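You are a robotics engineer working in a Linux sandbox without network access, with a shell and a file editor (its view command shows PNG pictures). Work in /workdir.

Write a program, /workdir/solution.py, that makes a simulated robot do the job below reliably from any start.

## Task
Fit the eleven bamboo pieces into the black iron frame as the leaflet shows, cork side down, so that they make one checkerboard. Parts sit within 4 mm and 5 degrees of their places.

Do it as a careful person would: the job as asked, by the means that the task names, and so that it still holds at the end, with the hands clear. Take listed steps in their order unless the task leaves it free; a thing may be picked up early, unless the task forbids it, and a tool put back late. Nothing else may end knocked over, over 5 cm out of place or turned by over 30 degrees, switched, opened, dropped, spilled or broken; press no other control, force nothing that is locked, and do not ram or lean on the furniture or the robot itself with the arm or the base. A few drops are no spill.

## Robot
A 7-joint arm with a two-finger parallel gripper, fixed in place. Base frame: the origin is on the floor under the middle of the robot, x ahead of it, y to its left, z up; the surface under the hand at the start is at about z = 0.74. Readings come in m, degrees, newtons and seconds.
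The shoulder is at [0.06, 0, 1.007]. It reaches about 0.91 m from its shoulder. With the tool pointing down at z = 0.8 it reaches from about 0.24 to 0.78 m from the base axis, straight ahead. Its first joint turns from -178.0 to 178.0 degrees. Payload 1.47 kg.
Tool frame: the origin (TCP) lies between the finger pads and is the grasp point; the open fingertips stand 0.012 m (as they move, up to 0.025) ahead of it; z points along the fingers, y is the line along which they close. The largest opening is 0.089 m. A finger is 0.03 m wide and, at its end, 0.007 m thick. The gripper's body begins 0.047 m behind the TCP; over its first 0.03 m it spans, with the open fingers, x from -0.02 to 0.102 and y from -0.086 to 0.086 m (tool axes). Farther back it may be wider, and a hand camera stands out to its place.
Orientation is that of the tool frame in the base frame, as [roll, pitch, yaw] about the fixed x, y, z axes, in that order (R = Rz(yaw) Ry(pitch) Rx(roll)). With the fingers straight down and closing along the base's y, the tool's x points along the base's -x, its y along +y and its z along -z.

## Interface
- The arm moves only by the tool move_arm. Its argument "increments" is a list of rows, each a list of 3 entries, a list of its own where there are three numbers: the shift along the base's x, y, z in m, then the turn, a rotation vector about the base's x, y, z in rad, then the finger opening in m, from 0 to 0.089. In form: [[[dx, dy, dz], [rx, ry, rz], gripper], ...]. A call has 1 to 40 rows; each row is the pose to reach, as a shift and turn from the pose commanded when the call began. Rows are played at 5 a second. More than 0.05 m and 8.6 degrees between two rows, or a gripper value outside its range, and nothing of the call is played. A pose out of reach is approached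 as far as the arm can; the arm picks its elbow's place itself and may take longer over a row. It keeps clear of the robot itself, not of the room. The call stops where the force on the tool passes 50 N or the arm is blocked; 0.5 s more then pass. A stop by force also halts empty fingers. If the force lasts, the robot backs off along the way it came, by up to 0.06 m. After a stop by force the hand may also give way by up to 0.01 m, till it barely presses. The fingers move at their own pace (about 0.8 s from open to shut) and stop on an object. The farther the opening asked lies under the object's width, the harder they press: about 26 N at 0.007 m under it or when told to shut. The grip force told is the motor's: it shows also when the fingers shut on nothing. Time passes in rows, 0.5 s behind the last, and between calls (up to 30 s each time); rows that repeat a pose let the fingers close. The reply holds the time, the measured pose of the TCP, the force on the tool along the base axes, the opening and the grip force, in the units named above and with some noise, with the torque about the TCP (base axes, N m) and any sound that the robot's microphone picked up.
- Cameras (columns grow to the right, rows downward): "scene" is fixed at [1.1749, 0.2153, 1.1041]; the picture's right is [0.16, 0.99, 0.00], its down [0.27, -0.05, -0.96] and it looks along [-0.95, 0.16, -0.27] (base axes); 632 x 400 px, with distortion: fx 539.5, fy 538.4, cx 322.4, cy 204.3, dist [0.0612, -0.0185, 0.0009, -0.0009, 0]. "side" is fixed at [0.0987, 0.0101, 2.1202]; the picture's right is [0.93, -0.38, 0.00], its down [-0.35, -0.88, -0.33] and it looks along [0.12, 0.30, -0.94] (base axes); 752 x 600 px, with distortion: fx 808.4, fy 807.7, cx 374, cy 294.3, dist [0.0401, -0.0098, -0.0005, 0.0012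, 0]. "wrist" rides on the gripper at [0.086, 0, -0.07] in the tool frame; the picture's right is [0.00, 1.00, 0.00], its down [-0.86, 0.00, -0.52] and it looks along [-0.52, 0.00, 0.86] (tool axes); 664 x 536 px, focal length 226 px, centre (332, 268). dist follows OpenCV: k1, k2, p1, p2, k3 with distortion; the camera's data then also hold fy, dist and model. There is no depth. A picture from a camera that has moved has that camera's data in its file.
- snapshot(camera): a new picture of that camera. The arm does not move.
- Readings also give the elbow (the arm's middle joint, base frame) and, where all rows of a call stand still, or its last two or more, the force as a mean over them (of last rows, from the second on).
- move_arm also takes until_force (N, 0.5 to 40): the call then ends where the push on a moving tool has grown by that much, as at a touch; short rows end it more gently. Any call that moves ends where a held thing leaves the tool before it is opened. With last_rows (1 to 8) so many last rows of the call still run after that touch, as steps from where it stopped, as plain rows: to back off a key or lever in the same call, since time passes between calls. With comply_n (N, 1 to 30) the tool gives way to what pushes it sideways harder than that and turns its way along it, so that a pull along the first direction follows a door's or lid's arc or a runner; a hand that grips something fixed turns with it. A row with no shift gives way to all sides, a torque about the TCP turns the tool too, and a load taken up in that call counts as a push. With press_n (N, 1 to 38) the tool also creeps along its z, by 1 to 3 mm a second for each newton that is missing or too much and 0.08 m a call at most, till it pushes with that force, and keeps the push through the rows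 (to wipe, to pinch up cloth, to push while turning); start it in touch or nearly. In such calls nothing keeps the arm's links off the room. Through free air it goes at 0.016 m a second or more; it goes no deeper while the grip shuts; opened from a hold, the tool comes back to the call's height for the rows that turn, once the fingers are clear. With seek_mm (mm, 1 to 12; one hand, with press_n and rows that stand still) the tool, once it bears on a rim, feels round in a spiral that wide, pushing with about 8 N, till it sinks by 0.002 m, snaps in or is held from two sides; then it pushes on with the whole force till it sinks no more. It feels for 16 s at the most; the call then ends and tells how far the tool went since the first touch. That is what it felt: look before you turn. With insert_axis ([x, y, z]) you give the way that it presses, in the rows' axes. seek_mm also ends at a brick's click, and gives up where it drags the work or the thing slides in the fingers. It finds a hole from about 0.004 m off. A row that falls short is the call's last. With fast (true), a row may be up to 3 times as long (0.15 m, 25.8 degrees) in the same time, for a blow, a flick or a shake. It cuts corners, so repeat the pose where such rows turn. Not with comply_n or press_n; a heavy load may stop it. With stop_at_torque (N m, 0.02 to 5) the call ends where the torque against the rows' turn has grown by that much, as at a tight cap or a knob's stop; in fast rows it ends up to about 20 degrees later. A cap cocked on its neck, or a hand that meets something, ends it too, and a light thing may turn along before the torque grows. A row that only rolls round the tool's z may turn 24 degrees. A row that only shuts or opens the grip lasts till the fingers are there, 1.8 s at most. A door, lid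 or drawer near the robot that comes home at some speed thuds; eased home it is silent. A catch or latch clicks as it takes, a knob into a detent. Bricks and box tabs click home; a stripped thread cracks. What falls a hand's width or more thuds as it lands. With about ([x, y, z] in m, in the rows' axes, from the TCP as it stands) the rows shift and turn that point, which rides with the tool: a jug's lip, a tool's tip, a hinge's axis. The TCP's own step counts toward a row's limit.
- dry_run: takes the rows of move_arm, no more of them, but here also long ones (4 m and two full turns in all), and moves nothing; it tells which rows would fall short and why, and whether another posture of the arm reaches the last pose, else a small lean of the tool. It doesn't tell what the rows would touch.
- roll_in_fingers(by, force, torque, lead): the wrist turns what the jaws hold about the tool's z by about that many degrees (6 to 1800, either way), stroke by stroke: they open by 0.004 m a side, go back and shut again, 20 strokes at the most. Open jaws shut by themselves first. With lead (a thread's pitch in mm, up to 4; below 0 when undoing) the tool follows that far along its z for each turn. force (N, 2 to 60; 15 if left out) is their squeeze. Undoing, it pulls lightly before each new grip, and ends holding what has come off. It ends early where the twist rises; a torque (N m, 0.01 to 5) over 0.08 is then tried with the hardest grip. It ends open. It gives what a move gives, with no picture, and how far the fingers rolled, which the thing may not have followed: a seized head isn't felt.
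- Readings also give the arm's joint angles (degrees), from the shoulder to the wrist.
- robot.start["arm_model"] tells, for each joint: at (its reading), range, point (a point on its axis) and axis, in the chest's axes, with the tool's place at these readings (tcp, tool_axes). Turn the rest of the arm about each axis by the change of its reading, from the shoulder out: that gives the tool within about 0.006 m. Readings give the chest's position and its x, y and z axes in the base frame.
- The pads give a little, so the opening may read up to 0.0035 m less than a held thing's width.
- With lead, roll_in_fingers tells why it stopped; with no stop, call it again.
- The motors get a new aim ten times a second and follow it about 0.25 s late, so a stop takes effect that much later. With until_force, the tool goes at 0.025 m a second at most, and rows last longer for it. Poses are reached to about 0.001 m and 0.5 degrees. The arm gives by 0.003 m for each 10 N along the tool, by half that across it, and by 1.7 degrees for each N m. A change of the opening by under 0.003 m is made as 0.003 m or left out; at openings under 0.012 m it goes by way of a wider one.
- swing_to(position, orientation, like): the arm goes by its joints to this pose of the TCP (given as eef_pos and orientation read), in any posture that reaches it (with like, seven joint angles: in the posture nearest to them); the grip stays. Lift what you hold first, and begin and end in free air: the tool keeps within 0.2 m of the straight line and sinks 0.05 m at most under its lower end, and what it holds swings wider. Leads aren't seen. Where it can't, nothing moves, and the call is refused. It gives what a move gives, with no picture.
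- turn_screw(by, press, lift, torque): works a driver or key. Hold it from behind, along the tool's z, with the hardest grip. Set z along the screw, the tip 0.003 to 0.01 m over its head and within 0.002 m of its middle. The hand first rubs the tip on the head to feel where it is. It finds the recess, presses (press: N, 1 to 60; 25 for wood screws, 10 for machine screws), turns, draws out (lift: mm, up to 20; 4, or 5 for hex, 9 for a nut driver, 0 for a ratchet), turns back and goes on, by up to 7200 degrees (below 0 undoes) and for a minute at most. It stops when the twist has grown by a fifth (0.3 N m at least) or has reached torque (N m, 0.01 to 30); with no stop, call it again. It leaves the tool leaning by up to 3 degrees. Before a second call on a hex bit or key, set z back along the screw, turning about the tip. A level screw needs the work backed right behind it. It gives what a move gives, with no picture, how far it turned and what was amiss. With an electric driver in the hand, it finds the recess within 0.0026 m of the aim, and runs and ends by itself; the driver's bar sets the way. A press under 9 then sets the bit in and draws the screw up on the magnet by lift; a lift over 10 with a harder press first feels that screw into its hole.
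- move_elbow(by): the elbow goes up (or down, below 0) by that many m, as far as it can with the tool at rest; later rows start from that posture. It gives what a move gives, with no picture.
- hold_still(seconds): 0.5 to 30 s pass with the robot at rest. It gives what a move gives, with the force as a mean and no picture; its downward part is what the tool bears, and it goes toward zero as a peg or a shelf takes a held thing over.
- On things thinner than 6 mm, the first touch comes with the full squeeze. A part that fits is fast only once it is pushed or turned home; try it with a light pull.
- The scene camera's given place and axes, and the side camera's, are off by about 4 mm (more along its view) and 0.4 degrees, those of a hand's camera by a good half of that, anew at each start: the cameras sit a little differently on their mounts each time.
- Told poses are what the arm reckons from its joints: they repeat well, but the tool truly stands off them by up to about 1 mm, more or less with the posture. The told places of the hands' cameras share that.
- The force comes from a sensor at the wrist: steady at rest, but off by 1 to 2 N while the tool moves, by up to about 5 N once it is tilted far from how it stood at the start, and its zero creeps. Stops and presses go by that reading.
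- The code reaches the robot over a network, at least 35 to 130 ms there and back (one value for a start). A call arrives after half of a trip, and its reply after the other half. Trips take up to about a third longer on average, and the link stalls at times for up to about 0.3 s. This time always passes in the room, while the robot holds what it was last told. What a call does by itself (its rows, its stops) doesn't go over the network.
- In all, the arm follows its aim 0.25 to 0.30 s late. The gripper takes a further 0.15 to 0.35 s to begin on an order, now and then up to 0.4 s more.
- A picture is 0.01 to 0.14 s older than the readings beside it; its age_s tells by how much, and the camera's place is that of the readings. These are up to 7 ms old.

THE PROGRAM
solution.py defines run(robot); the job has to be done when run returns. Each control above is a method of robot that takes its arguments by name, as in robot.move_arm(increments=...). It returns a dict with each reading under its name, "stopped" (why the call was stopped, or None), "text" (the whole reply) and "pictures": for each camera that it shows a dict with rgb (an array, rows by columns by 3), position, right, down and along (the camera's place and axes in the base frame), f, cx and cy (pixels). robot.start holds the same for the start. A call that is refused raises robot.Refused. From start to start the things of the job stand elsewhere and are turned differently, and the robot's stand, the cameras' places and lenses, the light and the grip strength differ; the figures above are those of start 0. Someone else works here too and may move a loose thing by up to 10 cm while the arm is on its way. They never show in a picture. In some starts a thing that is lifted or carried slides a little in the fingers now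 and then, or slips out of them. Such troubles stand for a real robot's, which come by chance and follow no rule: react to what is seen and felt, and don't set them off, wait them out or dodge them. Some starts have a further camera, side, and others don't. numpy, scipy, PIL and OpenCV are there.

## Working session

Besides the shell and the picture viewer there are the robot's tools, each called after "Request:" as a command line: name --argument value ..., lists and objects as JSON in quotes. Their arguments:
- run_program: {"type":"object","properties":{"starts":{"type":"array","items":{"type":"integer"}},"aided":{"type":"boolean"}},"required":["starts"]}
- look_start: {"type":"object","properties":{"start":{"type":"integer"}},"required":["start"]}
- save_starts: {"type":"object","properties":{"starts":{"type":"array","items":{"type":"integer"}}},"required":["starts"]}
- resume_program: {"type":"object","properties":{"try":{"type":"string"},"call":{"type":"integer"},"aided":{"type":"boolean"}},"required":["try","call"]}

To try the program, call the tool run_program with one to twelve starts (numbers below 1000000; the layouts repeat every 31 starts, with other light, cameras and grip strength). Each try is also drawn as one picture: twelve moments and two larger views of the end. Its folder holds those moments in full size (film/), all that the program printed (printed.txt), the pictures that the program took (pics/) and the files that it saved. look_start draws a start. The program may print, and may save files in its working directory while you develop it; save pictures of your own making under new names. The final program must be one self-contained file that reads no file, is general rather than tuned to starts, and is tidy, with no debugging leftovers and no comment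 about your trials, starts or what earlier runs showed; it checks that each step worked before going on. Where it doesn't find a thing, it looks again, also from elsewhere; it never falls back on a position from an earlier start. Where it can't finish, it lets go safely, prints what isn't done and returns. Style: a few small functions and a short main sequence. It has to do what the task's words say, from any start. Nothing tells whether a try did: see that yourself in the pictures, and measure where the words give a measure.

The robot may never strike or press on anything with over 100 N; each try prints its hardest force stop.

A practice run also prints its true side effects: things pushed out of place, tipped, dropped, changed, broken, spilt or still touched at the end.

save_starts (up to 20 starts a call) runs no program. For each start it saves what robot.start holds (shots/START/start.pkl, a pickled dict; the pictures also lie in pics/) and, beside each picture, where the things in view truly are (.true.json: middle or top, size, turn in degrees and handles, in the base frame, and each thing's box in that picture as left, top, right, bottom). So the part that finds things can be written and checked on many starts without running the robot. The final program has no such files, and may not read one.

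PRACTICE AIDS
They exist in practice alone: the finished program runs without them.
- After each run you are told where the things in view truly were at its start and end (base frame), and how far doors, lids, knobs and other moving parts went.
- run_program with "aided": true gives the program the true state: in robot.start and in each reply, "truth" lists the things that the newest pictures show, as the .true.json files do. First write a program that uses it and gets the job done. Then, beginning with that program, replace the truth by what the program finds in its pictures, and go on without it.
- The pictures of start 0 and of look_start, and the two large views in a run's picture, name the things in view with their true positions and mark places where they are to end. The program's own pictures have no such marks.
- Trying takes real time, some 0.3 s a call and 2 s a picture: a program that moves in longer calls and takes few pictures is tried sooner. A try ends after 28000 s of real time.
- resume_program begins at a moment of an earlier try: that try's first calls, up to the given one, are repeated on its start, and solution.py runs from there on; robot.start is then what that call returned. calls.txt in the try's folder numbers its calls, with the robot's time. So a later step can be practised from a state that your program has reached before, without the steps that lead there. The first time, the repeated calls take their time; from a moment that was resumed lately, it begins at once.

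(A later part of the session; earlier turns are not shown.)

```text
truly, at the end (base frame, m): iron frame middle [0.461, 0.573, 0.749], turned 2.0 degrees; long bamboo piece middle [0.292, 0.369, 0.75], turned -85.0 degrees; square bamboo piece middle [0.513, 0.346, 0.75], turned -46.0 degrees; corner bamboo piece middle [0.586, 0.402, 0.75], turned 56.0 degrees; hooked bamboo piece middle [0.188, 0.518, 0.75], turned -87.0 degrees; stepped bamboo piece middle [0.658, 0.602, 0.75], turned -86.0 degrees; tee bamboo piece middle [0.294, 0.515, 0.75], turned 70.0 degrees; notched bamboo piece middle [0.654, 0.528, 0.75], turned 9.0 degrees; thick bamboo piece middle [0.431, 0.385, 0.75], turned -57.0 degrees; zigzag bamboo piece middle [0.264, 0.626, 0.75], turned -5.0 degrees; angle bamboo piece middle [0.678, 0.399, 0.75], turned 82.0 degrees; crooked bamboo piece middle [0.19, 0.368, 0.75], turned -58.0 degrees; corn holder middle [0.084, 0.52, 0.749], turned 160.0 degrees; corn holder middle [0.043, 0.616, 0.749], turned -165.0 degrees; corn holder middle [-0.003, 0.504, 0.749], turned 120.0 degrees; half corn cob middle [0.04, 0.378, 0.762], turned -10.0 degrees
tilt': 0, 'foot_top_z': [0.74, 0.757]}, {'name': 'long bamboo piece', 'centre': [0.292, 0.369, 0.75], 'size': [0.083, 0.02, 0.02], 'yaw': -85.0, 'tilt': 0, 'foot_top_z': [0.74, 0.76]}, {'name': 'square bamboo piece', 'centre': [0.513, 0.346, 0.75], 'size': [0.041, 0.041, 0.02], 'yaw': -46.0, 'tilt': 0, 'foot_top_z': [0.74, 0.76]}, {'name': 'corner bamboo piece', 'centre': [0.586, 0.402, 0.75], 'size': [0.041, 0.041, 0.02], 'yaw': 56.0, 'tilt': 0, 'foot_top_z': [0.74, 0.76]}, {'name': 'hooked bamboo piece', 'centre': [0.188, 0.518, 0.75], 'size': [0.041, 0.062, 0.02], 'yaw': -87.0, 'tilt': 0, 'foot_top_z':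 [0.74, 0.76]}, {'name': 'stepped bamboo piece', 'centre': [0.658, 0.602, 0.75], 'size': [0.041, 0.062, 0.02], 'yaw': -86.0, 'tilt': 0, 'foot_top_z': [0.74, 0.76]}, {'name': 'tee bamboo piece', 'centre': [0.294, 0.515, 0.75], 'size': [0.041, 0.062, 0.02], 'yaw': 70.0, 'tilt': 0, 'foot_top_z': [0.74, 0.76]}, {'name': 'notched bamboo piece', 'centre': [0.654, 0.528, 0.75], 'size': [0.062, 0.041, 0.02], 'yaw': 9.0, 'tilt': 0, 'foot_top_z': [0.74, 0.76]}, {'name': 'thick bamboo piece', 'centre': [0.431, 0.385, 0.75], 'size': [0.041, 0.062, 0.02], 'yaw': -57.0, 'tilt': 0, 'foot_top_z': [0.74, 0.76]}, {'name': 'zigzag bamboo piece', 'centre': [0.264, 0.626, 0.75], 'size': [0.062, 0.062, 0.02], 'yaw': -5.0, 'tilt': 0, 'foot_top_z': [0.74, 0.76]}, {'name': 'angle bamboo piece', 'centre': [0.678, 0.399, 0.75], 'size': [0.062, 0.062, 0.02], 'yaw': 82.0, 'tilt': 0, 'foot_top_z': [0.74, 0.76]}, {'name': 'crooked bamboo piece', 'centre': [0.19, 0.368, 0.75], 'size': [0.062, 0.062, 0.02], 'yaw': -58.0, 'tilt': 0, 'foot_top_z': [0.74, 0.76]}, {'name': 'leaflet', 'centre': [0.46, 0.787, 0.873], 'size': [0.42, 0.193, 0.265], 'yaw': 0.0, 'tilt': 0, 'foot_top_z': [0.74, 1.005]}, {'name': 'corn holder', 'centre': [0.084, 0.52, 0.749], 'size': [0.018, 0.018, 0.058], 'yaw': 160.0, 'tilt': 90, 'foot_top_z': [0.74, 0.758]}, {'name': 'corn holder', 'centre': [0.043, 0.616, 0.749], 'size': [0.018, 0.018, 0.058], 'yaw': -165.0, 'tilt': 90, 'foot_top_z': [0.74, 0.758]}, {'name': 'half corn cob', 'centre': [0.04, 0.378, 0.762], 'size': [0.11, 0.045, 0.045], 'yaw': -10.0, 'tilt': 0, 'foot_top_z': [0.74, 0.785]}], 'pictures': {}}
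[-0.1 -1.  -0.1] [34.9, 6.3, 22.9, 135.0, -3.8, 39.1, -134.7] None
[0.4 0.1 0.9] [36.9, 27.8, 0.5, 102.8, -0.1, 49.2, -57.0] None
[-0.6  0.7  0.2] [44.5, 46.7, -10.6, 72.2, 8.5, 61.9, -4.6] None
[ 0.1 -0.7 -1. ] [89.0, 22.2, -13.7, 112.9, 7.1, 45.4, 81.2] None

start 11: the program ran to its end; ended at 40 s after 27 calls; force stops 0; side effects: none; picture: runs/008_start11/film.png
truly, at the start (base frame, m): iron frame middle [0.41, 0.518, 0.749], turned 0.0 degrees; long bamboo piece middle [0.332, 0.379, 0.75], turned 8.0 degrees; square bamboo piece middle [0.444, 0.374, 0.75], turned -8.0 degrees; corner bamboo piece middle [0.575, 0.414, 0.75], turned 50.0 degrees; hooked bamboo piece middle [0.103, 0.304, 0.75], turned -9.0 degrees; stepped bamboo piece middle [0.394, 0.291, 0.75], turned 50.0 degrees; tee bamboo piece middle [0.218, 0.322, 0.75], turned 132.0 degrees; notched bamboo piece middle [0.524, 0.328, 0.75], turned -84.0 degrees; thick bamboo piece middle [0.254, 0.485, 0.75], turned 76.0 degrees; zigzag bamboo piece middle [0.243, 0.572, 0.75], turned 105.0 degrees; angle bamboo piece middle [0.616, 0.537, 0.75], turned -70.0 degrees; crooked bamboo piece middle [0.14, 0.523, 0.75], turned 116.0 degrees
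truly, at the end (base frame, m): iron frame middle [0.41, 0.518, 0.749], turned 0.0 degrees; long bamboo piece middle [0.332, 0.379, 0.75], turned 8.0 degrees; square bamboo piece middle [0.444, 0.374, 0.75], turned -8.0 degrees; corner bamboo piece middle [0.575, 0.414, 0.75], turned 50.0 degrees; hooked bamboo piece middle [0.103, 0.304, 0.75], turned -9.0 degrees; stepped bamboo piece middle [0.394, 0.291, 0.75], turned 50.0 degrees; tee bamboo piece middle [0.218, 0.322, 0.75], turned 132.0 degrees; notched bamboo piece middle [0.524, 0.328, 0.75], turned -84.0 degrees; thick bamboo piece middle [0.254, 0.485, 0.75], turned 76.0 degrees; zigzag bamboo piece middle [0.243, 0.572, 0.75], turned 105.0 degrees; angle bamboo piece middle [0.616, 0.537, 0.75], turned -70.0 degrees; crooked bamboo piece middle [0.14, 0.523, 0.75], turned 116.0 degrees; half corn cob middle [-0.01, 0.328, 0.762], turned -10.0 degrees; corn holder middle [0.033, 0.47, 0.749], turned 160.0 degrees; corn holder middle [-0.053, 0.454, 0.749], turned 120.0 degrees; corn holder middle [-0.007, 0.566, 0.749], turned -165.0 degrees
': 0, 'foot_top_z': [0.74, 0.757]}, {'name': 'long bamboo piece', 'centre': [0.332, 0.379, 0.75], 'size': [0.083, 0.02, 0.02], 'yaw': 8.0, 'tilt': 0, 'foot_top_z': [0.74, 0.76]}, {'name': 'square bamboo piece', 'centre': [0.444, 0.374, 0.75], 'size': [0.041, 0.041, 0.02], 'yaw': -8.0, 'tilt': 0, 'foot_top_z': [0.74, 0.76]}, {'name': 'corner bamboo piece', 'centre': [0.575, 0.414, 0.75], 'size': [0.041, 0.041, 0.02], 'yaw': 50.0, 'tilt': 0, 'foot_top_z': [0.74, 0.76]}, {'name': 'hooked bamboo piece', 'centre': [0.103, 0.304, 0.75], 'size': [0.041, 0.062, 0.02], 'yaw': -9.0, 'tilt': 0, 'foot_top_z': [0.74, 0.76]}, {'name': 'stepped bamboo piece', 'centre': [0.394, 0.291,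 0.75], 'size': [0.041, 0.062, 0.02], 'yaw': 50.0, 'tilt': 0, 'foot_top_z': [0.74, 0.76]}, {'name': 'tee bamboo piece', 'centre': [0.218, 0.322, 0.75], 'size': [0.041, 0.062, 0.02], 'yaw': 132.0, 'tilt': 0, 'foot_top_z': [0.74, 0.76]}, {'name': 'notched bamboo piece', 'centre': [0.524, 0.328, 0.75], 'size': [0.062, 0.041, 0.02], 'yaw': -84.0, 'tilt': 0, 'foot_top_z': [0.74, 0.76]}, {'name': 'thick bamboo piece', 'centre': [0.254, 0.485, 0.75], 'size': [0.041, 0.062, 0.02], 'yaw': 76.0, 'tilt': 0, 'foot_top_z': [0.74, 0.76]}, {'name': 'zigzag bamboo piece', 'centre': [0.243, 0.572, 0.75], 'size': [0.062, 0.062, 0.02], 'yaw': 105.0, 'tilt': 0, 'foot_top_z': [0.74, 0.76]}, {'name': 'angle bamboo piece', 'centre': [0.616, 0.537, 0.75], 'size': [0.062, 0.062, 0.02], 'yaw': -70.0, 'tilt': 0, 'foot_top_z': [0.74, 0.76]}, {'name': 'crooked bamboo piece', 'centre': [0.14, 0.523, 0.75], 'size': [0.062, 0.062, 0.02], 'yaw': 116.0, 'tilt': 0, 'foot_top_z': [0.74, 0.76]}, {'name': 'leaflet', 'centre': [0.414, 0.73, 0.873], 'size': [0.42, 0.193, 0.265], 'yaw': -1.0, 'tilt': 0, 'foot_top_z': [0.74, 1.005]}, {'name': 'corn holder', 'centre': [0.033, 0.47, 0.749], 'size': [0.018, 0.018, 0.058], 'yaw': 160.0, 'tilt': 90, 'foot_top_z': [0.74, 0.758]}, {'name': 'corn holder', 'centre': [-0.007, 0.566, 0.749], 'size': [0.018, 0.018, 0.058], 'yaw': -165.0, 'tilt': 90, 'foot_top_z': [0.74, 0.758]}, {'name': 'half corn cob', 'centre': [-0.01, 0.328, 0.762], 'size': [0.11, 0.045, 0.045], 'yaw': -10.0, 'tilt': 0, 'foot_top_z': [0.74, 0.785]}], 'pictures': {}}
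[ 0.2 -0.4 -0.2] [29.8, 12.1, 24.8, 128.0, -7.3, 41.3, -132.1] None
[ 0.2  0.3 -0.5] [35.8, 22.7, 9.1, 111.3, -4.6, 46.5, -54.4] None
[-0.6  0.  -0.1] [42.0, 46.0, -4.8, 72.7, 3.8, 61.6, -1.6] None
[ 0.8 -0.2  0.3] [78.6, -17.4, 3.5, 159.9, 1.4, 37.8, 84.9] None

start 12: the program ran to its end; ended at 38 s after 27 calls; force stops 0; side effects: none; picture: runs/008_start12/film.png
truly, at the start (base frame, m): iron frame middle [0.406, 0.517, 0.749], turned 1.0 degrees; long bamboo piece middle [0.386, 0.363, 0.75], turned -45.0 degrees; square bamboo piece middle [0.668, 0.465, 0.75], turned -125.0 degrees; corner bamboo piece middle [0.365, 0.281, 0.75], turned 19.0 degrees; hooked bamboo piece middle [0.258, 0.305, 0.75], turned 142.0 degrees; stepped bamboo piece middle [0.604, 0.337, 0.75], turned -162.0 degrees; tee bamboo piece middle [0.204, 0.446, 0.75], turned -147.0 degrees; notched bamboo piece middle [0.578, 0.467, 0.75], turned -164.0 degrees; thick bamboo piece middle [0.22, 0.551, 0.75], turned -159.0 degrees; zigzag bamboo piece middle [0.118, 0.542, 0.75], turned -100.0 degrees; angle bamboo piece middle [0.663, 0.624, 0.75], turned -158.0 degrees; crooked bamboo piece middle [0.16, 0.326, 0.75], turned -95.0 degrees; corn holder middle [0.034, 0.47, 0.749], turned 160.0 degrees; corn holder middle [-0.007, 0.566, 0.749], turned -165.0 degrees; corn holder middle [-0.053, 0.454, 0.749], turned 120.0 degrees; half corn cob middle [-0.01, 0.328, 0.762], turned -10.0 degrees
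truly, at the end (base frame, m): iron frame middle [0.406, 0.517, 0.749], turned 1.0 degrees; long bamboo piece middle [0.386, 0.363, 0.75], turned -45.0 degrees; square bamboo piece middle [0.668, 0.465, 0.75], turned -125.0 degrees; corner bamboo piece middle [0.365, 0.281, 0.75], turned 19.0 degrees; hooked bamboo piece middle [0.258, 0.305, 0.75], turned 142.0 degrees; stepped bamboo piece middle [0.604, 0.337, 0.75], turned -162.0 degrees; tee bamboo piece middle [0.204, 0.446, 0.75], turned -147.0 degrees; notched bamboo piece middle [0.578, 0.467, 0.75], turned -164.0 degrees; thick bamboo piece middle [0.22, 0.551, 0.75], turned -159.0 degrees; zigzag bamboo piece middle [0.118, 0.542, 0.75], turned -100.0 degrees; angle bamboo piece middle [0.663, 0.624, 0.75], turned -158.0 degrees; crooked bamboo piece middle [0.16, 0.326, 0.75], turned -95.0 degrees; leaflet middle [0.389, 0.729, 0.873], turned -1.0 degrees
op_z': [0.74, 0.757]}, {'name': 'long bamboo piece', 'centre': [0.386, 0.363, 0.75], 'size': [0.083, 0.02, 0.02], 'yaw': -45.0, 'tilt': 0, 'foot_top_z': [0.74, 0.76]}, {'name': 'square bamboo piece', 'centre': [0.668, 0.465, 0.75], 'size': [0.041, 0.041, 0.02], 'yaw': -125.0, 'tilt': 0, 'foot_top_z': [0.74, 0.76]}, {'name': 'corner bamboo piece', 'centre': [0.365, 0.281, 0.75], 'size': [0.041, 0.041, 0.02], 'yaw': 19.0, 'tilt': 0, 'foot_top_z': [0.74, 0.76]}, {'name': 'hooked bamboo piece', 'centre': [0.258, 0.305, 0.75], 'size': [0.041, 0.062, 0.02], 'yaw': 142.0, 'tilt': 0, 'foot_top_z': [0.74, 0.76]}, {'name': 'stepped bamboo piece', 'centre': [0.604, 0.337, 0.75], 'size': [0.041, 0.062, 0.02], 'yaw': -162.0, 'tilt': 0, 'foot_top_z': [0.74, 0.76]}, {'name': 'tee bamboo piece', 'centre': [0.204, 0.446, 0.75], 'size': [0.041, 0.062, 0.02], 'yaw': -147.0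, 'tilt': 0, 'foot_top_z': [0.74, 0.76]}, {'name': 'notched bamboo piece', 'centre': [0.578, 0.467, 0.75], 'size': [0.062, 0.041, 0.02], 'yaw': -164.0, 'tilt': 0, 'foot_top_z': [0.74, 0.76]}, {'name': 'thick bamboo piece', 'centre': [0.22, 0.551, 0.75], 'size': [0.041, 0.062, 0.02], 'yaw': -159.0, 'tilt': 0, 'foot_top_z': [0.74, 0.76]}, {'name': 'zigzag bamboo piece', 'centre': [0.118, 0.542, 0.75], 'size': [0.062, 0.062, 0.02], 'yaw': -100.0, 'tilt': 0, 'foot_top_z': [0.74, 0.76]}, {'name': 'angle bamboo piece', 'centre': [0.663, 0.624, 0.75], 'size': [0.062, 0.062, 0.02], 'yaw': -158.0, 'tilt': 0, 'foot_top_z': [0.74, 0.76]}, {'name': 'crooked bamboo piece', 'centre': [0.16, 0.326, 0.75], 'size': [0.062, 0.062, 0.02], 'yaw': -95.0, 'tilt': 0, 'foot_top_z': [0.74, 0.76]}, {'name': 'leaflet', 'centre': [0.389, 0.729, 0.873], 'size': [0.42, 0.193, 0.265], 'yaw': -1.0, 'tilt': 0, 'foot_top_z': [0.74, 1.005]}, {'name': 'corn holder', 'centre': [0.034, 0.47, 0.749], 'size': [0.018, 0.018, 0.058], 'yaw': 160.0, 'tilt': 90, 'foot_top_z': [0.74, 0.758]}, {'name': 'corn holder', 'centre': [-0.007, 0.566, 0.749], 'size': [0.018, 0.018, 0.058], 'yaw': -165.0, 'tilt': 90, 'foot_top_z': [0.74, 0.758]}, {'name': 'half corn cob', 'centre': [-0.01, 0.328, 0.762], 'size': [0.11, 0.045, 0.045], 'yaw': -10.0, 'tilt': 0, 'foot_top_z': [0.74, 0.785]}], 'pictures': {}}
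[-0.3 -0.1  0.1] [29.6, 15.3, 19.0, 123.0, -7.0, 42.9, -132.3] None
[-0.1  0.3 -0.7] [31.1, 2.8, 11.4, 139.0, -0.4, 38.4, -57.3] None
[-0.1 -0.8  0.4] [37.5, -7.0, 19.9, 149.6, 3.7, 36.9, -2.6] None
[ 0.1  0.5 -0.2] [35.5, 41.5, -5.1, 80.5, 4.2, 58.4, 83.3] None

start 13: the program ran to its end; ended at 38 s after 28 calls; force stops 0; side effects: none; picture: runs/008_start13/film.png
truly, at the start (base frame, m): iron frame middle [0.403, 0.407, 0.749], turned -42.0 degrees; long bamboo piece middle [0.181, 0.403, 0.75], turned -152.0 degrees; square bamboo piece middle [0.281, 0.298, 0.75], turned 88.0 degrees; corner bamboo piece middle [0.584, 0.344, 0.75], turned -150.0 degrees; hooked bamboo piece middle [0.17, 0.497, 0.75], turned 117.0 degrees; stepped bamboo piece middle [0.353, 0.226, 0.75], turned 79.0 degrees; tee bamboo piece middle [0.248, 0.533, 0.75], turned 41.0 degrees; notched bamboo piece middle [0.52, 0.249, 0.75], turned -114.0 degrees; thick bamboo piece middle [0.293, 0.725, 0.75], turned -45.0 degrees; zigzag bamboo piece middle [0.316, 0.61, 0.75], turned 89.0 degrees; angle bamboo piece middle [0.448, 0.171, 0.75], turned -99.0 degrees; crooked bamboo piece middle [0.082, 0.539, 0.75], turned -80.0 degrees; leaflet middle [0.561, 0.604, 0.873], turned -46.0 degrees
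truly, at the end (base frame, m): iron frame middle [0.403, 0.407, 0.749], turned -42.0 degrees; long bamboo piece middle [0.181, 0.403, 0.75], turned -152.0 degrees; square bamboo piece middle [0.281, 0.298, 0.75], turned 88.0 degrees; corner bamboo piece middle [0.584, 0.344, 0.75], turned -150.0 degrees; hooked bamboo piece middle [0.17, 0.497, 0.75], turned 117.0 degrees; stepped bamboo piece middle [0.353, 0.226, 0.75], turned 79.0 degrees; tee bamboo piece middle [0.248, 0.533, 0.75], turned 41.0 degrees; notched bamboo piece middle [0.52, 0.249, 0.75], turned -114.0 degrees; thick bamboo piece middle [0.293, 0.725, 0.75], turned -45.0 degrees; zigzag bamboo piece middle [0.316, 0.61, 0.75], turned 89.0 degrees; angle bamboo piece middle [0.448, 0.171, 0.75], turned -99.0 degrees; crooked bamboo piece middle [0.082, 0.539, 0.75], turned -80.0 degrees; corn holder middle [0.109, 0.698, 0.749], turned 115.0 degrees; half corn cob middle [-0.023, 0.628, 0.762], turned -55.0 degrees; corn holder middle [0.036, 0.748, 0.749], turned 75.0 degrees; corn holder middle [0.148, 0.794, 0.749], turned 150.0 degrees
 0.018, 0.058], 'yaw': 115.0, 'tilt': 90, 'foot_top_z': [0.74, 0.758]}], 'pictures': {}}
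{'stopped': None, 'text': 'every row is in reach', 'every row is in reach': '', 'truth': [{'name': 'iron frame', 'centre': [0.403, 0.407, 0.749], 'size': [0.191, 0.193, 0.017], 'yaw': -42.0, 'tilt': 0, 'foot_top_z': [0.74, 0.757]}, {'name': 'long bamboo piece', 'centre': [0.181, 0.403, 0.75], 'size': [0.083, 0.02, 0.02], 'yaw': -152.0, 'tilt': 0, 'foot_top_z': [0.74, 0.76]}, {'name': 'square bamboo piece', 'centre': [0.281, 0.298, 0.75], 'size': [0.041, 0.041, 0.02], 'yaw': 88.0, 'tilt': 0, 'foot_top_z': [0.74, 0.76]}, {'name': 'corner bamboo piece', 'centre': [0.584, 0.344, 0.75], 'size': [0.041, 0.041, 0.02], 'yaw': -150.0, 'tilt': 0, 'foot_top_z': [0.74, 0.76]}, {'name': 'hooked bamboo piece', 'centre': [0.17, 0.497, 0.75], 'size': [0.041, 0.062, 0.02], 'yaw': 117.0, 'tilt': 0, 'foot_top_z': [0.74, 0.76]}, {'name': 'stepped bamboo piece', 'centre': [0.353, 0.226, 0.75], 'size': [0.041, 0.062, 0.02], 'yaw': 79.0, 'tilt': 0, 'foot_top_z': [0.74, 0.76]}, {'name': 'tee bamboo piece', 'centre': [0.248, 0.533, 0.75], 'size': [0.041, 0.062, 0.02], 'yaw': 41.0, 'tilt': 0, 'foot_top_z': [0.74, 0.76]}, {'name': 'notched bamboo piece', 'centre': [0.52, 0.249, 0.75], 'size': [0.062, 0.041, 0.02], 'yaw': -114.0, 'tilt': 0, 'foot_top_z': [0.74, 0.76]}, {'name': 'thick bamboo piece', 'centre': [0.293, 0.725, 0.75], 'size': [0.041, 0.062, 0.02], 'yaw': -45.0, 'tilt': 0, 'foot_top_z': [0.74, 0.76]}, {'name': 'zigzag bamboo piece', 'centre': [0.316, 0.61, 0.75], 'size': [0.062, 0.062, 0.02], 'yaw': 89.0, 'tilt': 0, 'foot_top_z': [0.74, 0.76]}, {'name': 'angle bamboo piece', 'centre': [0.448, 0.171, 0.75], 'size': [0.062, 0.062, 0.02], 'yaw': -99.0, 'tilt': 0, 'foot_top_z': [0.74, 0.76]}, {'name': 'crooked bamboo piece', 'centre': [0.082, 0.539, 0.75], 'size': [0.062, 0.062, 0.02], 'yaw':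 -80.0, 'tilt': 0, 'foot_top_z': [0.74, 0.76]}, {'name': 'leaflet', 'centre': [0.561, 0.604, 0.873], 'size': [0.42, 0.193, 0.265], 'yaw': -46.0, 'tilt': 0, 'foot_top_z': [0.74, 1.005]}, {'name': 'corn holder', 'centre': [0.109, 0.698, 0.749], 'size': [0.018, 0.018, 0.058], 'yaw': 115.0, 'tilt': 90, 'foot_top_z': [0.74, 0.758]}], 'pictures': {}}
[-0.4 -0.1 -0.1] [24.9, 5.3, 48.2, 137.8, -6.0, 38.8, -132.9] None
[0.3 0.  0.3] [15.5, -6.5, 38.4, 148.0, 6.6, 37.1, -62.6] None
[-0.9  0.1 -0.4] [20.5, 39.9, 16.9, 85.0, -12.6, 57.2, 7.2] None
[ 0.8 -0.6  0.3] [58.6, 18.8, 19.8, 118.3, -9.2, 44.2, 92.7] None

start 15: the program ran to its end; ended at 38 s after 28 calls; force stops 0; side effects: none; picture: runs/008_start15/film.png
truly, at the start (base frame, m): iron frame middle [0.518, 0.51, 0.749], turned 85.0 degrees; long bamboo piece middle [0.438, 0.331, 0.75], turned -87.0 degrees; square bamboo piece middle [0.495, 0.362, 0.75], turned -177.0 degrees; corner bamboo piece middle [0.712, 0.295, 0.75], turned -2.0 degrees; hooked bamboo piece middle [0.576, 0.318, 0.75], turned -100.0 degrees; stepped bamboo piece middle [0.695, 0.368, 0.75], turned 42.0 degrees; tee bamboo piece middle [0.329, 0.367, 0.75], turned -127.0 degrees; notched bamboo piece middle [0.69, 0.579, 0.75], turned -24.0 degrees; thick bamboo piece middle [0.36, 0.484, 0.75], turned 116.0 degrees; zigzag bamboo piece middle [0.189, 0.555, 0.75], turned -130.0 degrees; angle bamboo piece middle [0.697, 0.461, 0.75], turned 74.0 degrees; crooked bamboo piece middle [0.176, 0.329, 0.75], turned -87.0 degrees
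truly, at the end (base frame, m): iron frame middle [0.489, 0.515, 0.749], turned 90.0 degrees; long bamboo piece middle [0.438, 0.331, 0.75], turned -87.0 degrees; square bamboo piece middle [0.495, 0.362, 0.75], turned -177.0 degrees; corner bamboo piece middle [0.712, 0.295, 0.75], turned -2.0 degrees; hooked bamboo piece middle [0.576, 0.318, 0.75], turned -100.0 degrees; stepped bamboo piece middle [0.695, 0.368, 0.75], turned 42.0 degrees; tee bamboo piece middle [0.329, 0.367, 0.75], turned -127.0 degrees; notched bamboo piece middle [0.69, 0.579, 0.75], turned -24.0 degrees; thick bamboo piece middle [0.36, 0.484, 0.75], turned 116.0 degrees; zigzag bamboo piece middle [0.189, 0.555, 0.75], turned -130.0 degrees; angle bamboo piece middle [0.697, 0.461, 0.75], turned 74.0 degrees; crooked bamboo piece middle [0.176, 0.329, 0.75], turned -87.0 degrees; corn holder middle [0.084, 0.47, 0.749], turned 160.0 degrees; half corn cob middle [0.04, 0.328, 0.762], turned -10.0 degrees; corn holder middle [-0.003, 0.454, 0.749], turned 120.0 degrees; corn holder middle [0.043, 0.566, 0.749], turned -165.0 degrees
0.062, 0.062, 0.02], 'yaw': -87.0, 'tilt': 0, 'foot_top_z': [0.74, 0.76]}, {'name': 'leaflet', 'centre': [0.466, 0.731, 0.873], 'size': [0.42, 0.193, 0.265], 'yaw': -1.0, 'tilt': 0, 'foot_top_z': [0.74, 1.005]}], 'pictures': {}}
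{'stopped': None, 'text': 'every row is in reach', 'every row is in reach': '', 'truth': [{'name': 'iron frame', 'centre': [0.489, 0.515, 0.749], 'size': [0.191, 0.193, 0.017], 'yaw': 90.0, 'tilt': 0, 'foot_top_z': [0.74, 0.757]}, {'name': 'long bamboo piece', 'centre': [0.438, 0.331, 0.75], 'size': [0.083, 0.02, 0.02], 'yaw': -87.0, 'tilt': 0, 'foot_top_z': [0.74, 0.76]}, {'name': 'square bamboo piece', 'centre': [0.495, 0.362, 0.75], 'size': [0.041, 0.041, 0.02], 'yaw': -177.0, 'tilt': 0, 'foot_top_z': [0.74, 0.76]}, {'name': 'corner bamboo piece', 'centre': [0.712, 0.295, 0.75], 'size': [0.041, 0.041, 0.02], 'yaw': -2.0, 'tilt': 0, 'foot_top_z': [0.74, 0.76]}, {'name': 'hooked bamboo piece', 'centre': [0.576, 0.318, 0.75], 'size': [0.041, 0.062, 0.02], 'yaw': -100.0, 'tilt': 0, 'foot_top_z': [0.74, 0.76]}, {'name': 'stepped bamboo piece', 'centre': [0.695, 0.368, 0.75], 'size': [0.041, 0.062, 0.02], 'yaw': 42.0, 'tilt': 0, 'foot_top_z': [0.74, 0.76]}, {'name': 'tee bamboo piece', 'centre': [0.329, 0.367, 0.75], 'size': [0.041, 0.062, 0.02], 'yaw': -127.0, 'tilt': 0, 'foot_top_z': [0.74, 0.76]}, {'name': 'notched bamboo piece', 'centre': [0.69, 0.579, 0.75], 'size': [0.062, 0.041, 0.02], 'yaw': -24.0, 'tilt': 0, 'foot_top_z': [0.74, 0.76]}, {'name': 'thick bamboo piece', 'centre': [0.36, 0.484, 0.75], 'size': [0.041, 0.062, 0.02], 'yaw': 116.0, 'tilt': 0, 'foot_top_z': [0.74, 0.76]}, {'name': 'zigzag bamboo piece', 'centre': [0.189, 0.555, 0.75], 'size': [0.062, 0.062, 0.02], 'yaw': -130.0, 'tilt': 0, 'foot_top_z': [0.74, 0.76]}, {'name': 'angle bamboo piece', 'centre': [0.697, 0.461, 0.75], 'size': [0.062, 0.062, 0.02], 'yaw': 74.0, 'tilt': 0, 'foot_top_z': [0.74, 0.76]}, {'name': 'crooked bamboo piece', 'centre': [0.176, 0.329, 0.75], 'size': [0.062, 0.062, 0.02], 'yaw':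 -87.0, 'tilt': 0, 'foot_top_z': [0.74, 0.76]}, {'name': 'leaflet', 'centre': [0.466, 0.731, 0.873], 'size': [0.42, 0.193, 0.265], 'yaw': -1.0, 'tilt': 0, 'foot_top_z': [0.74, 1.005]}], 'pictures': {}}
[-0.4  0.   0. ] [24.2, 17.6, 17.7, 119.8, -7.7, 43.7, -132.1] None
[-0.1  0.1 -0.4] [37.5, 27.3, 2.6, 103.8, -1.6, 49.0, -56.3] None
[ 0.8 -0.5  0.3] [40.7, 35.1, -11.3, 91.8, 7.8, 53.9, -4.9] None
[-1.6  0.6 -0.1] [70.6, 9.4, -16.6, 130.8, 3.5, 40.1, 83.9] None

start 17: the program ran to its end; ended at 37 s after 27 calls; force stops 0; side effects: none; picture: runs/008_start17/film.png
truly, at the start (base frame, m): iron frame middle [0.41, 0.565, 0.749], turned 0.0 degrees; long bamboo piece middle [0.312, 0.355, 0.75], turned -134.0 degrees; square bamboo piece middle [0.501, 0.365, 0.75], turned 39.0 degrees; corner bamboo piece middle [0.669, 0.354, 0.75], turned -96.0 degrees; hooked bamboo piece middle [0.416, 0.349, 0.75], turned 33.0 degrees; stepped bamboo piece middle [0.612, 0.476, 0.75], turned -34.0 degrees; tee bamboo piece middle [0.233, 0.52, 0.75], turned 167.0 degrees; notched bamboo piece middle [0.621, 0.59, 0.75], turned 57.0 degrees; thick bamboo piece middle [0.221, 0.613, 0.75], turned 96.0 degrees; zigzag bamboo piece middle [0.122, 0.677, 0.75], turned -48.0 degrees; angle bamboo piece middle [0.587, 0.359, 0.75], turned 112.0 degrees; crooked bamboo piece middle [0.205, 0.375, 0.75], turned -173.0 degrees
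truly, at the end (base frame, m): iron frame middle [0.391, 0.497, 0.749], turned 4.0 degrees; long bamboo piece middle [0.312, 0.355, 0.75], turned -134.0 degrees; square bamboo piece middle [0.501, 0.365, 0.75], turned 39.0 degrees; corner bamboo piece middle [0.669, 0.354, 0.75], turned -96.0 degrees; hooked bamboo piece middle [0.416, 0.349, 0.75], turned 33.0 degrees; stepped bamboo piece middle [0.612, 0.476, 0.75], turned -34.0 degrees; tee bamboo piece middle [0.233, 0.52, 0.75], turned 167.0 degrees; notched bamboo piece middle [0.621, 0.59, 0.75], turned 57.0 degrees; thick bamboo piece middle [0.221, 0.613, 0.75], turned 96.0 degrees; zigzag bamboo piece middle [0.122, 0.677, 0.75], turned -48.0 degrees; angle bamboo piece middle [0.587, 0.359, 0.75], turned 112.0 degrees; crooked bamboo piece middle [0.205, 0.375, 0.75], turned -173.0 degrees; corn holder middle [0.034, 0.52, 0.749], turned 160.0 degrees; corn holder middle [-0.007, 0.616, 0.749], turned -165.0 degrees; half corn cob middle [-0.01, 0.378, 0.762], turned -10.0 degrees; corn holder middle [-0.053, 0.504, 0.749], turned 120.0 degrees
 'foot_top_z': [0.74, 0.757]}, {'name': 'long bamboo piece', 'centre': [0.312, 0.355, 0.75], 'size': [0.083, 0.02, 0.02], 'yaw': -134.0, 'tilt': 0, 'foot_top_z': [0.74, 0.76]}, {'name': 'square bamboo piece', 'centre': [0.501, 0.365, 0.75], 'size': [0.041, 0.041, 0.02], 'yaw': 39.0, 'tilt': 0, 'foot_top_z': [0.74, 0.76]}, {'name': 'corner bamboo piece', 'centre': [0.669, 0.354, 0.75], 'size': [0.041, 0.041, 0.02], 'yaw': -96.0, 'tilt': 0, 'foot_top_z': [0.74, 0.76]}, {'name': 'hooked bamboo piece', 'centre': [0.416, 0.349, 0.75], 'size': [0.041, 0.062, 0.02], 'yaw': 33.0, 'tilt': 0, 'foot_top_z': [0.74, 0.76]}, {'name': 'stepped bamboo piece', 'centre': [0.612, 0.476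, 0.75], 'size': [0.041, 0.062, 0.02], 'yaw': -34.0, 'tilt': 0, 'foot_top_z': [0.74, 0.76]}, {'name': 'tee bamboo piece', 'centre': [0.233, 0.52, 0.75], 'size': [0.041, 0.062, 0.02], 'yaw': 167.0, 'tilt': 0, 'foot_top_z': [0.74, 0.76]}, {'name': 'notched bamboo piece', 'centre': [0.621, 0.59, 0.75], 'size': [0.062, 0.041, 0.02], 'yaw': 57.0, 'tilt': 0, 'foot_top_z': [0.74, 0.76]}, {'name': 'thick bamboo piece', 'centre': [0.221, 0.613, 0.75], 'size': [0.041, 0.062, 0.02], 'yaw': 96.0, 'tilt': 0, 'foot_top_z': [0.74, 0.76]}, {'name': 'zigzag bamboo piece', 'centre': [0.122, 0.677, 0.75], 'size': [0.062, 0.062, 0.02], 'yaw': -48.0, 'tilt': 0, 'foot_top_z': [0.74, 0.76]}, {'name': 'angle bamboo piece', 'centre': [0.587, 0.359, 0.75], 'size': [0.062, 0.062, 0.02], 'yaw': 112.0, 'tilt': 0, 'foot_top_z': [0.74, 0.76]}, {'name': 'crooked bamboo piece', 'centre': [0.205, 0.375, 0.75], 'size': [0.062, 0.062, 0.02], 'yaw': -173.0, 'tilt': 0, 'foot_top_z': [0.74, 0.76]}, {'name': 'leaflet', 'centre': [0.424, 0.781, 0.873], 'size': [0.42, 0.193, 0.265], 'yaw': 1.0, 'tilt': 0, 'foot_top_z': [0.74, 1.005]}, {'name': 'corn holder', 'centre': [0.034, 0.52, 0.749], 'size': [0.018, 0.018, 0.058], 'yaw': 160.0, 'tilt': 90, 'foot_top_z': [0.74, 0.758]}, {'name': 'corn holder', 'centre': [-0.007, 0.616, 0.749], 'size': [0.018, 0.018, 0.058], 'yaw': -165.0, 'tilt': 90, 'foot_top_z': [0.74, 0.758]}, {'name': 'half corn cob', 'centre': [-0.01, 0.378, 0.762], 'size': [0.11, 0.045, 0.045], 'yaw': -10.0, 'tilt': 0, 'foot_top_z': [0.74, 0.785]}], 'pictures': {}}
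[ 0.  -0.6 -0.9] [54.0, 6.0, 0.7, 134.9, -0.8, 39.1, -136.5] None
[ 0.1 -0.1  0.5] [53.0, 29.2, -15.4, 101.9, 9.8, 50.1, -63.7] None
[0.1 0.7 0.3] [68.8, 17.8, -25.3, 120.6, 11.2, 43.7, -8.1] None
[-0.3  0.3 -0.4] [96.3, 27.2, -27.3, 107.8, 16.0, 49.1, 75.2] None

start 20: the program ran to its end; ended at 39 s after 27 calls; force stops 0; side effects: none; picture: runs/008_start20/film.png
truly, at the start (base frame, m): iron frame middle [0.722, -0.049, 0.749], turned -95.0 degrees; long bamboo piece middle [0.773, 0.132, 0.75], turned -111.0 degrees; square bamboo piece middle [0.61, 0.096, 0.75], turned 148.0 degrees; corner bamboo piece middle [0.708, -0.214, 0.75], turned 158.0 degrees; hooked bamboo piece middle [0.648, 0.274, 0.75], turned -4.0 degrees; stepped bamboo piece middle [0.819, -0.217, 0.75], turned -101.0 degrees; tee bamboo piece middle [0.528, 0.045, 0.75], turned -15.0 degrees; notched bamboo piece middle [0.606, -0.215, 0.75], turned -61.0 degrees; thick bamboo piece middle [0.823, 0.303, 0.75], turned 61.0 degrees; zigzag bamboo piece middle [0.673, 0.183, 0.75], turned 29.0 degrees; angle bamboo piece middle [0.491, -0.162, 0.75], turned 74.0 degrees; crooked bamboo piece middle [0.509, 0.314, 0.75], turned -21.0 degrees
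truly, at the end (base frame, m): iron frame middle [0.722, -0.049, 0.749], turned -95.0 degrees; long bamboo piece middle [0.773, 0.132, 0.75], turned -111.0 degrees; square bamboo piece middle [0.61, 0.096, 0.75], turned 148.0 degrees; corner bamboo piece middle [0.708, -0.214, 0.75], turned 158.0 degrees; hooked bamboo piece middle [0.648, 0.274, 0.75], turned -4.0 degrees; stepped bamboo piece middle [0.819, -0.217, 0.75], turned -101.0 degrees; tee bamboo piece middle [0.528, 0.045, 0.75], turned -15.0 degrees; notched bamboo piece middle [0.606, -0.215, 0.75], turned -61.0 degrees; thick bamboo piece middle [0.823, 0.303, 0.75], turned 61.0 degrees; zigzag bamboo piece middle [0.673, 0.183, 0.75], turned 29.0 degrees; angle bamboo piece middle [0.491, -0.162, 0.75], turned 74.0 degrees; crooked bamboo piece middle [0.509, 0.314, 0.75], turned -21.0 degrees; leaflet middle [0.937, 0.04, 0.873], turned -90.0 degrees
yaw': -21.0, 'tilt': 0, 'foot_top_z': [0.74, 0.76]}, {'name': 'leaflet', 'centre': [0.937, 0.04, 0.873], 'size': [0.42, 0.193, 0.265], 'yaw': -90.0, 'tilt': 0, 'foot_top_z': [0.74, 1.005]}], 'pictures': {}}
{'stopped': None, 'text': 'every row is in reach', 'every row is in reach': '', 'truth': [{'name': 'iron frame', 'centre': [0.722, -0.049, 0.749], 'size': [0.191, 0.193, 0.017], 'yaw': -95.0, 'tilt': 0, 'foot_top_z': [0.74, 0.757]}, {'name': 'long bamboo piece', 'centre': [0.773, 0.132, 0.75], 'size': [0.083, 0.02, 0.02], 'yaw': -111.0, 'tilt': 0, 'foot_top_z': [0.74, 0.76]}, {'name': 'square bamboo piece', 'centre': [0.61, 0.096, 0.75], 'size': [0.041, 0.041, 0.02], 'yaw': 148.0, 'tilt': 0, 'foot_top_z': [0.74, 0.76]}, {'name': 'corner bamboo piece', 'centre': [0.708, -0.214, 0.75], 'size': [0.041, 0.041, 0.02], 'yaw': 158.0, 'tilt': 0, 'foot_top_z':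 [0.74, 0.76]}, {'name': 'hooked bamboo piece', 'centre': [0.648, 0.274, 0.75], 'size': [0.041, 0.062, 0.02], 'yaw': -4.0, 'tilt': 0, 'foot_top_z': [0.74, 0.76]}, {'name': 'stepped bamboo piece', 'centre': [0.819, -0.217, 0.75], 'size': [0.041, 0.062, 0.02], 'yaw': -101.0, 'tilt': 0, 'foot_top_z': [0.74, 0.76]}, {'name': 'tee bamboo piece', 'centre': [0.528, 0.045, 0.75], 'size': [0.041, 0.062, 0.02], 'yaw': -15.0, 'tilt': 0, 'foot_top_z': [0.74, 0.76]}, {'name': 'notched bamboo piece', 'centre': [0.606, -0.215, 0.75], 'size': [0.062, 0.041, 0.02], 'yaw': -61.0, 'tilt': 0, 'foot_top_z': [0.74, 0.76]}, {'name': 'thick bamboo piece', 'centre': [0.823, 0.303, 0.75], 'size': [0.041, 0.062, 0.02], 'yaw': 61.0, 'tilt': 0, 'foot_top_z': [0.74, 0.76]}, {'name': 'zigzag bamboo piece', 'centre': [0.673, 0.183, 0.75], 'size': [0.062, 0.062, 0.02], 'yaw': 29.0, 'tilt': 0, 'foot_top_z': [0.74, 0.76]}, {'name': 'angle bamboo piece', 'centre': [0.491, -0.162, 0.75], 'size': [0.062, 0.062, 0.02], 'yaw': 74.0, 'tilt': 0, 'foot_top_z': [0.74, 0.76]}, {'name': 'crooked bamboo piece', 'centre': [0.509, 0.314, 0.75], 'size': [0.062, 0.062, 0.02], 'yaw': -21.0, 'tilt': 0, 'foot_top_z': [0.74, 0.76]}, {'name': 'leaflet', 'centre': [0.937, 0.04, 0.873], 'size': [0.42, 0.193, 0.265], 'yaw': -90.0, 'tilt': 0, 'foot_top_z': [0.74, 1.005]}], 'pictures': {}}
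[-0.7  0.7 -0.1] [-139.0, -30.9, 144.7, 105.1, 22.5, 51.2, -152.3] None
[ 0.2 -0.1 -0.1] [-127.8, -51.5, 138.2, 75.6, 34.8, 66.0, -75.1] None
[ 0.7 -0.2  0.2] [-108.1, -32.0, 109.6, 124.6, 40.1, 51.3, -28.5] None
[-0.3  0.3 -0.2] [-150.8, -59.5, 108.2, 93.5, 58.9, 72.9, 52.7] None

start 22: the program ran to its end; ended at 36 s after 27 calls; force stops 0; side effects: none; picture: runs/008_start22/film.png
truly, at the start (base frame, m): iron frame middle [0.368, 0.497, 0.749], turned 0.0 degrees; long bamboo piece middle [0.358, 0.362, 0.75], turned 6.0 degrees; square bamboo piece middle [0.292, 0.3, 0.75], turned 149.0 degrees; corner bamboo piece middle [0.375, 0.295, 0.75], turned -29.0 degrees; hooked bamboo piece middle [0.212, 0.323, 0.75], turned -155.0 degrees; stepped bamboo piece middle [0.517, 0.36, 0.75], turned -145.0 degrees; tee bamboo piece middle [0.216, 0.448, 0.75], turned 95.0 degrees; notched bamboo piece middle [0.542, 0.532, 0.75], turned -127.0 degrees; thick bamboo piece middle [0.222, 0.515, 0.75], turned -97.0 degrees; zigzag bamboo piece middle [0.107, 0.427, 0.75], turned -115.0 degrees; angle bamboo piece middle [0.617, 0.434, 0.75], turned 104.0 degrees; crooked bamboo piece middle [0.081, 0.321, 0.75], turned -42.0 degrees; leaflet middle [0.359, 0.73, 0.873], turned -2.0 degrees
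truly, at the end (base frame, m): iron frame middle [0.368, 0.497, 0.749], turned 0.0 degrees; long bamboo piece middle [0.358, 0.362, 0.75], turned 6.0 degrees; square bamboo piece middle [0.292, 0.3, 0.75], turned 149.0 degrees; corner bamboo piece middle [0.375, 0.295, 0.75], turned -29.0 degrees; hooked bamboo piece middle [0.212, 0.323, 0.75], turned -155.0 degrees; stepped bamboo piece middle [0.517, 0.36, 0.75], turned -145.0 degrees; tee bamboo piece middle [0.216, 0.448, 0.75], turned 95.0 degrees; notched bamboo piece middle [0.542, 0.532, 0.75], turned -127.0 degrees; thick bamboo piece middle [0.222, 0.515, 0.75], turned -97.0 degrees; zigzag bamboo piece middle [0.107, 0.427, 0.75], turned -115.0 degrees; angle bamboo piece middle [0.617, 0.434, 0.75], turned 104.0 degrees; crooked bamboo piece middle [0.081, 0.321, 0.75], turned -42.0 degrees; half corn cob middle [-0.06, 0.328, 0.762], turned -10.0 degrees; corn holder middle [-0.017, 0.47, 0.749], turned 160.0 degrees; corn holder middle [-0.103, 0.454, 0.749], turned 120.0 degrees; corn holder middle [-0.057, 0.566, 0.749], turned -165.0 degrees
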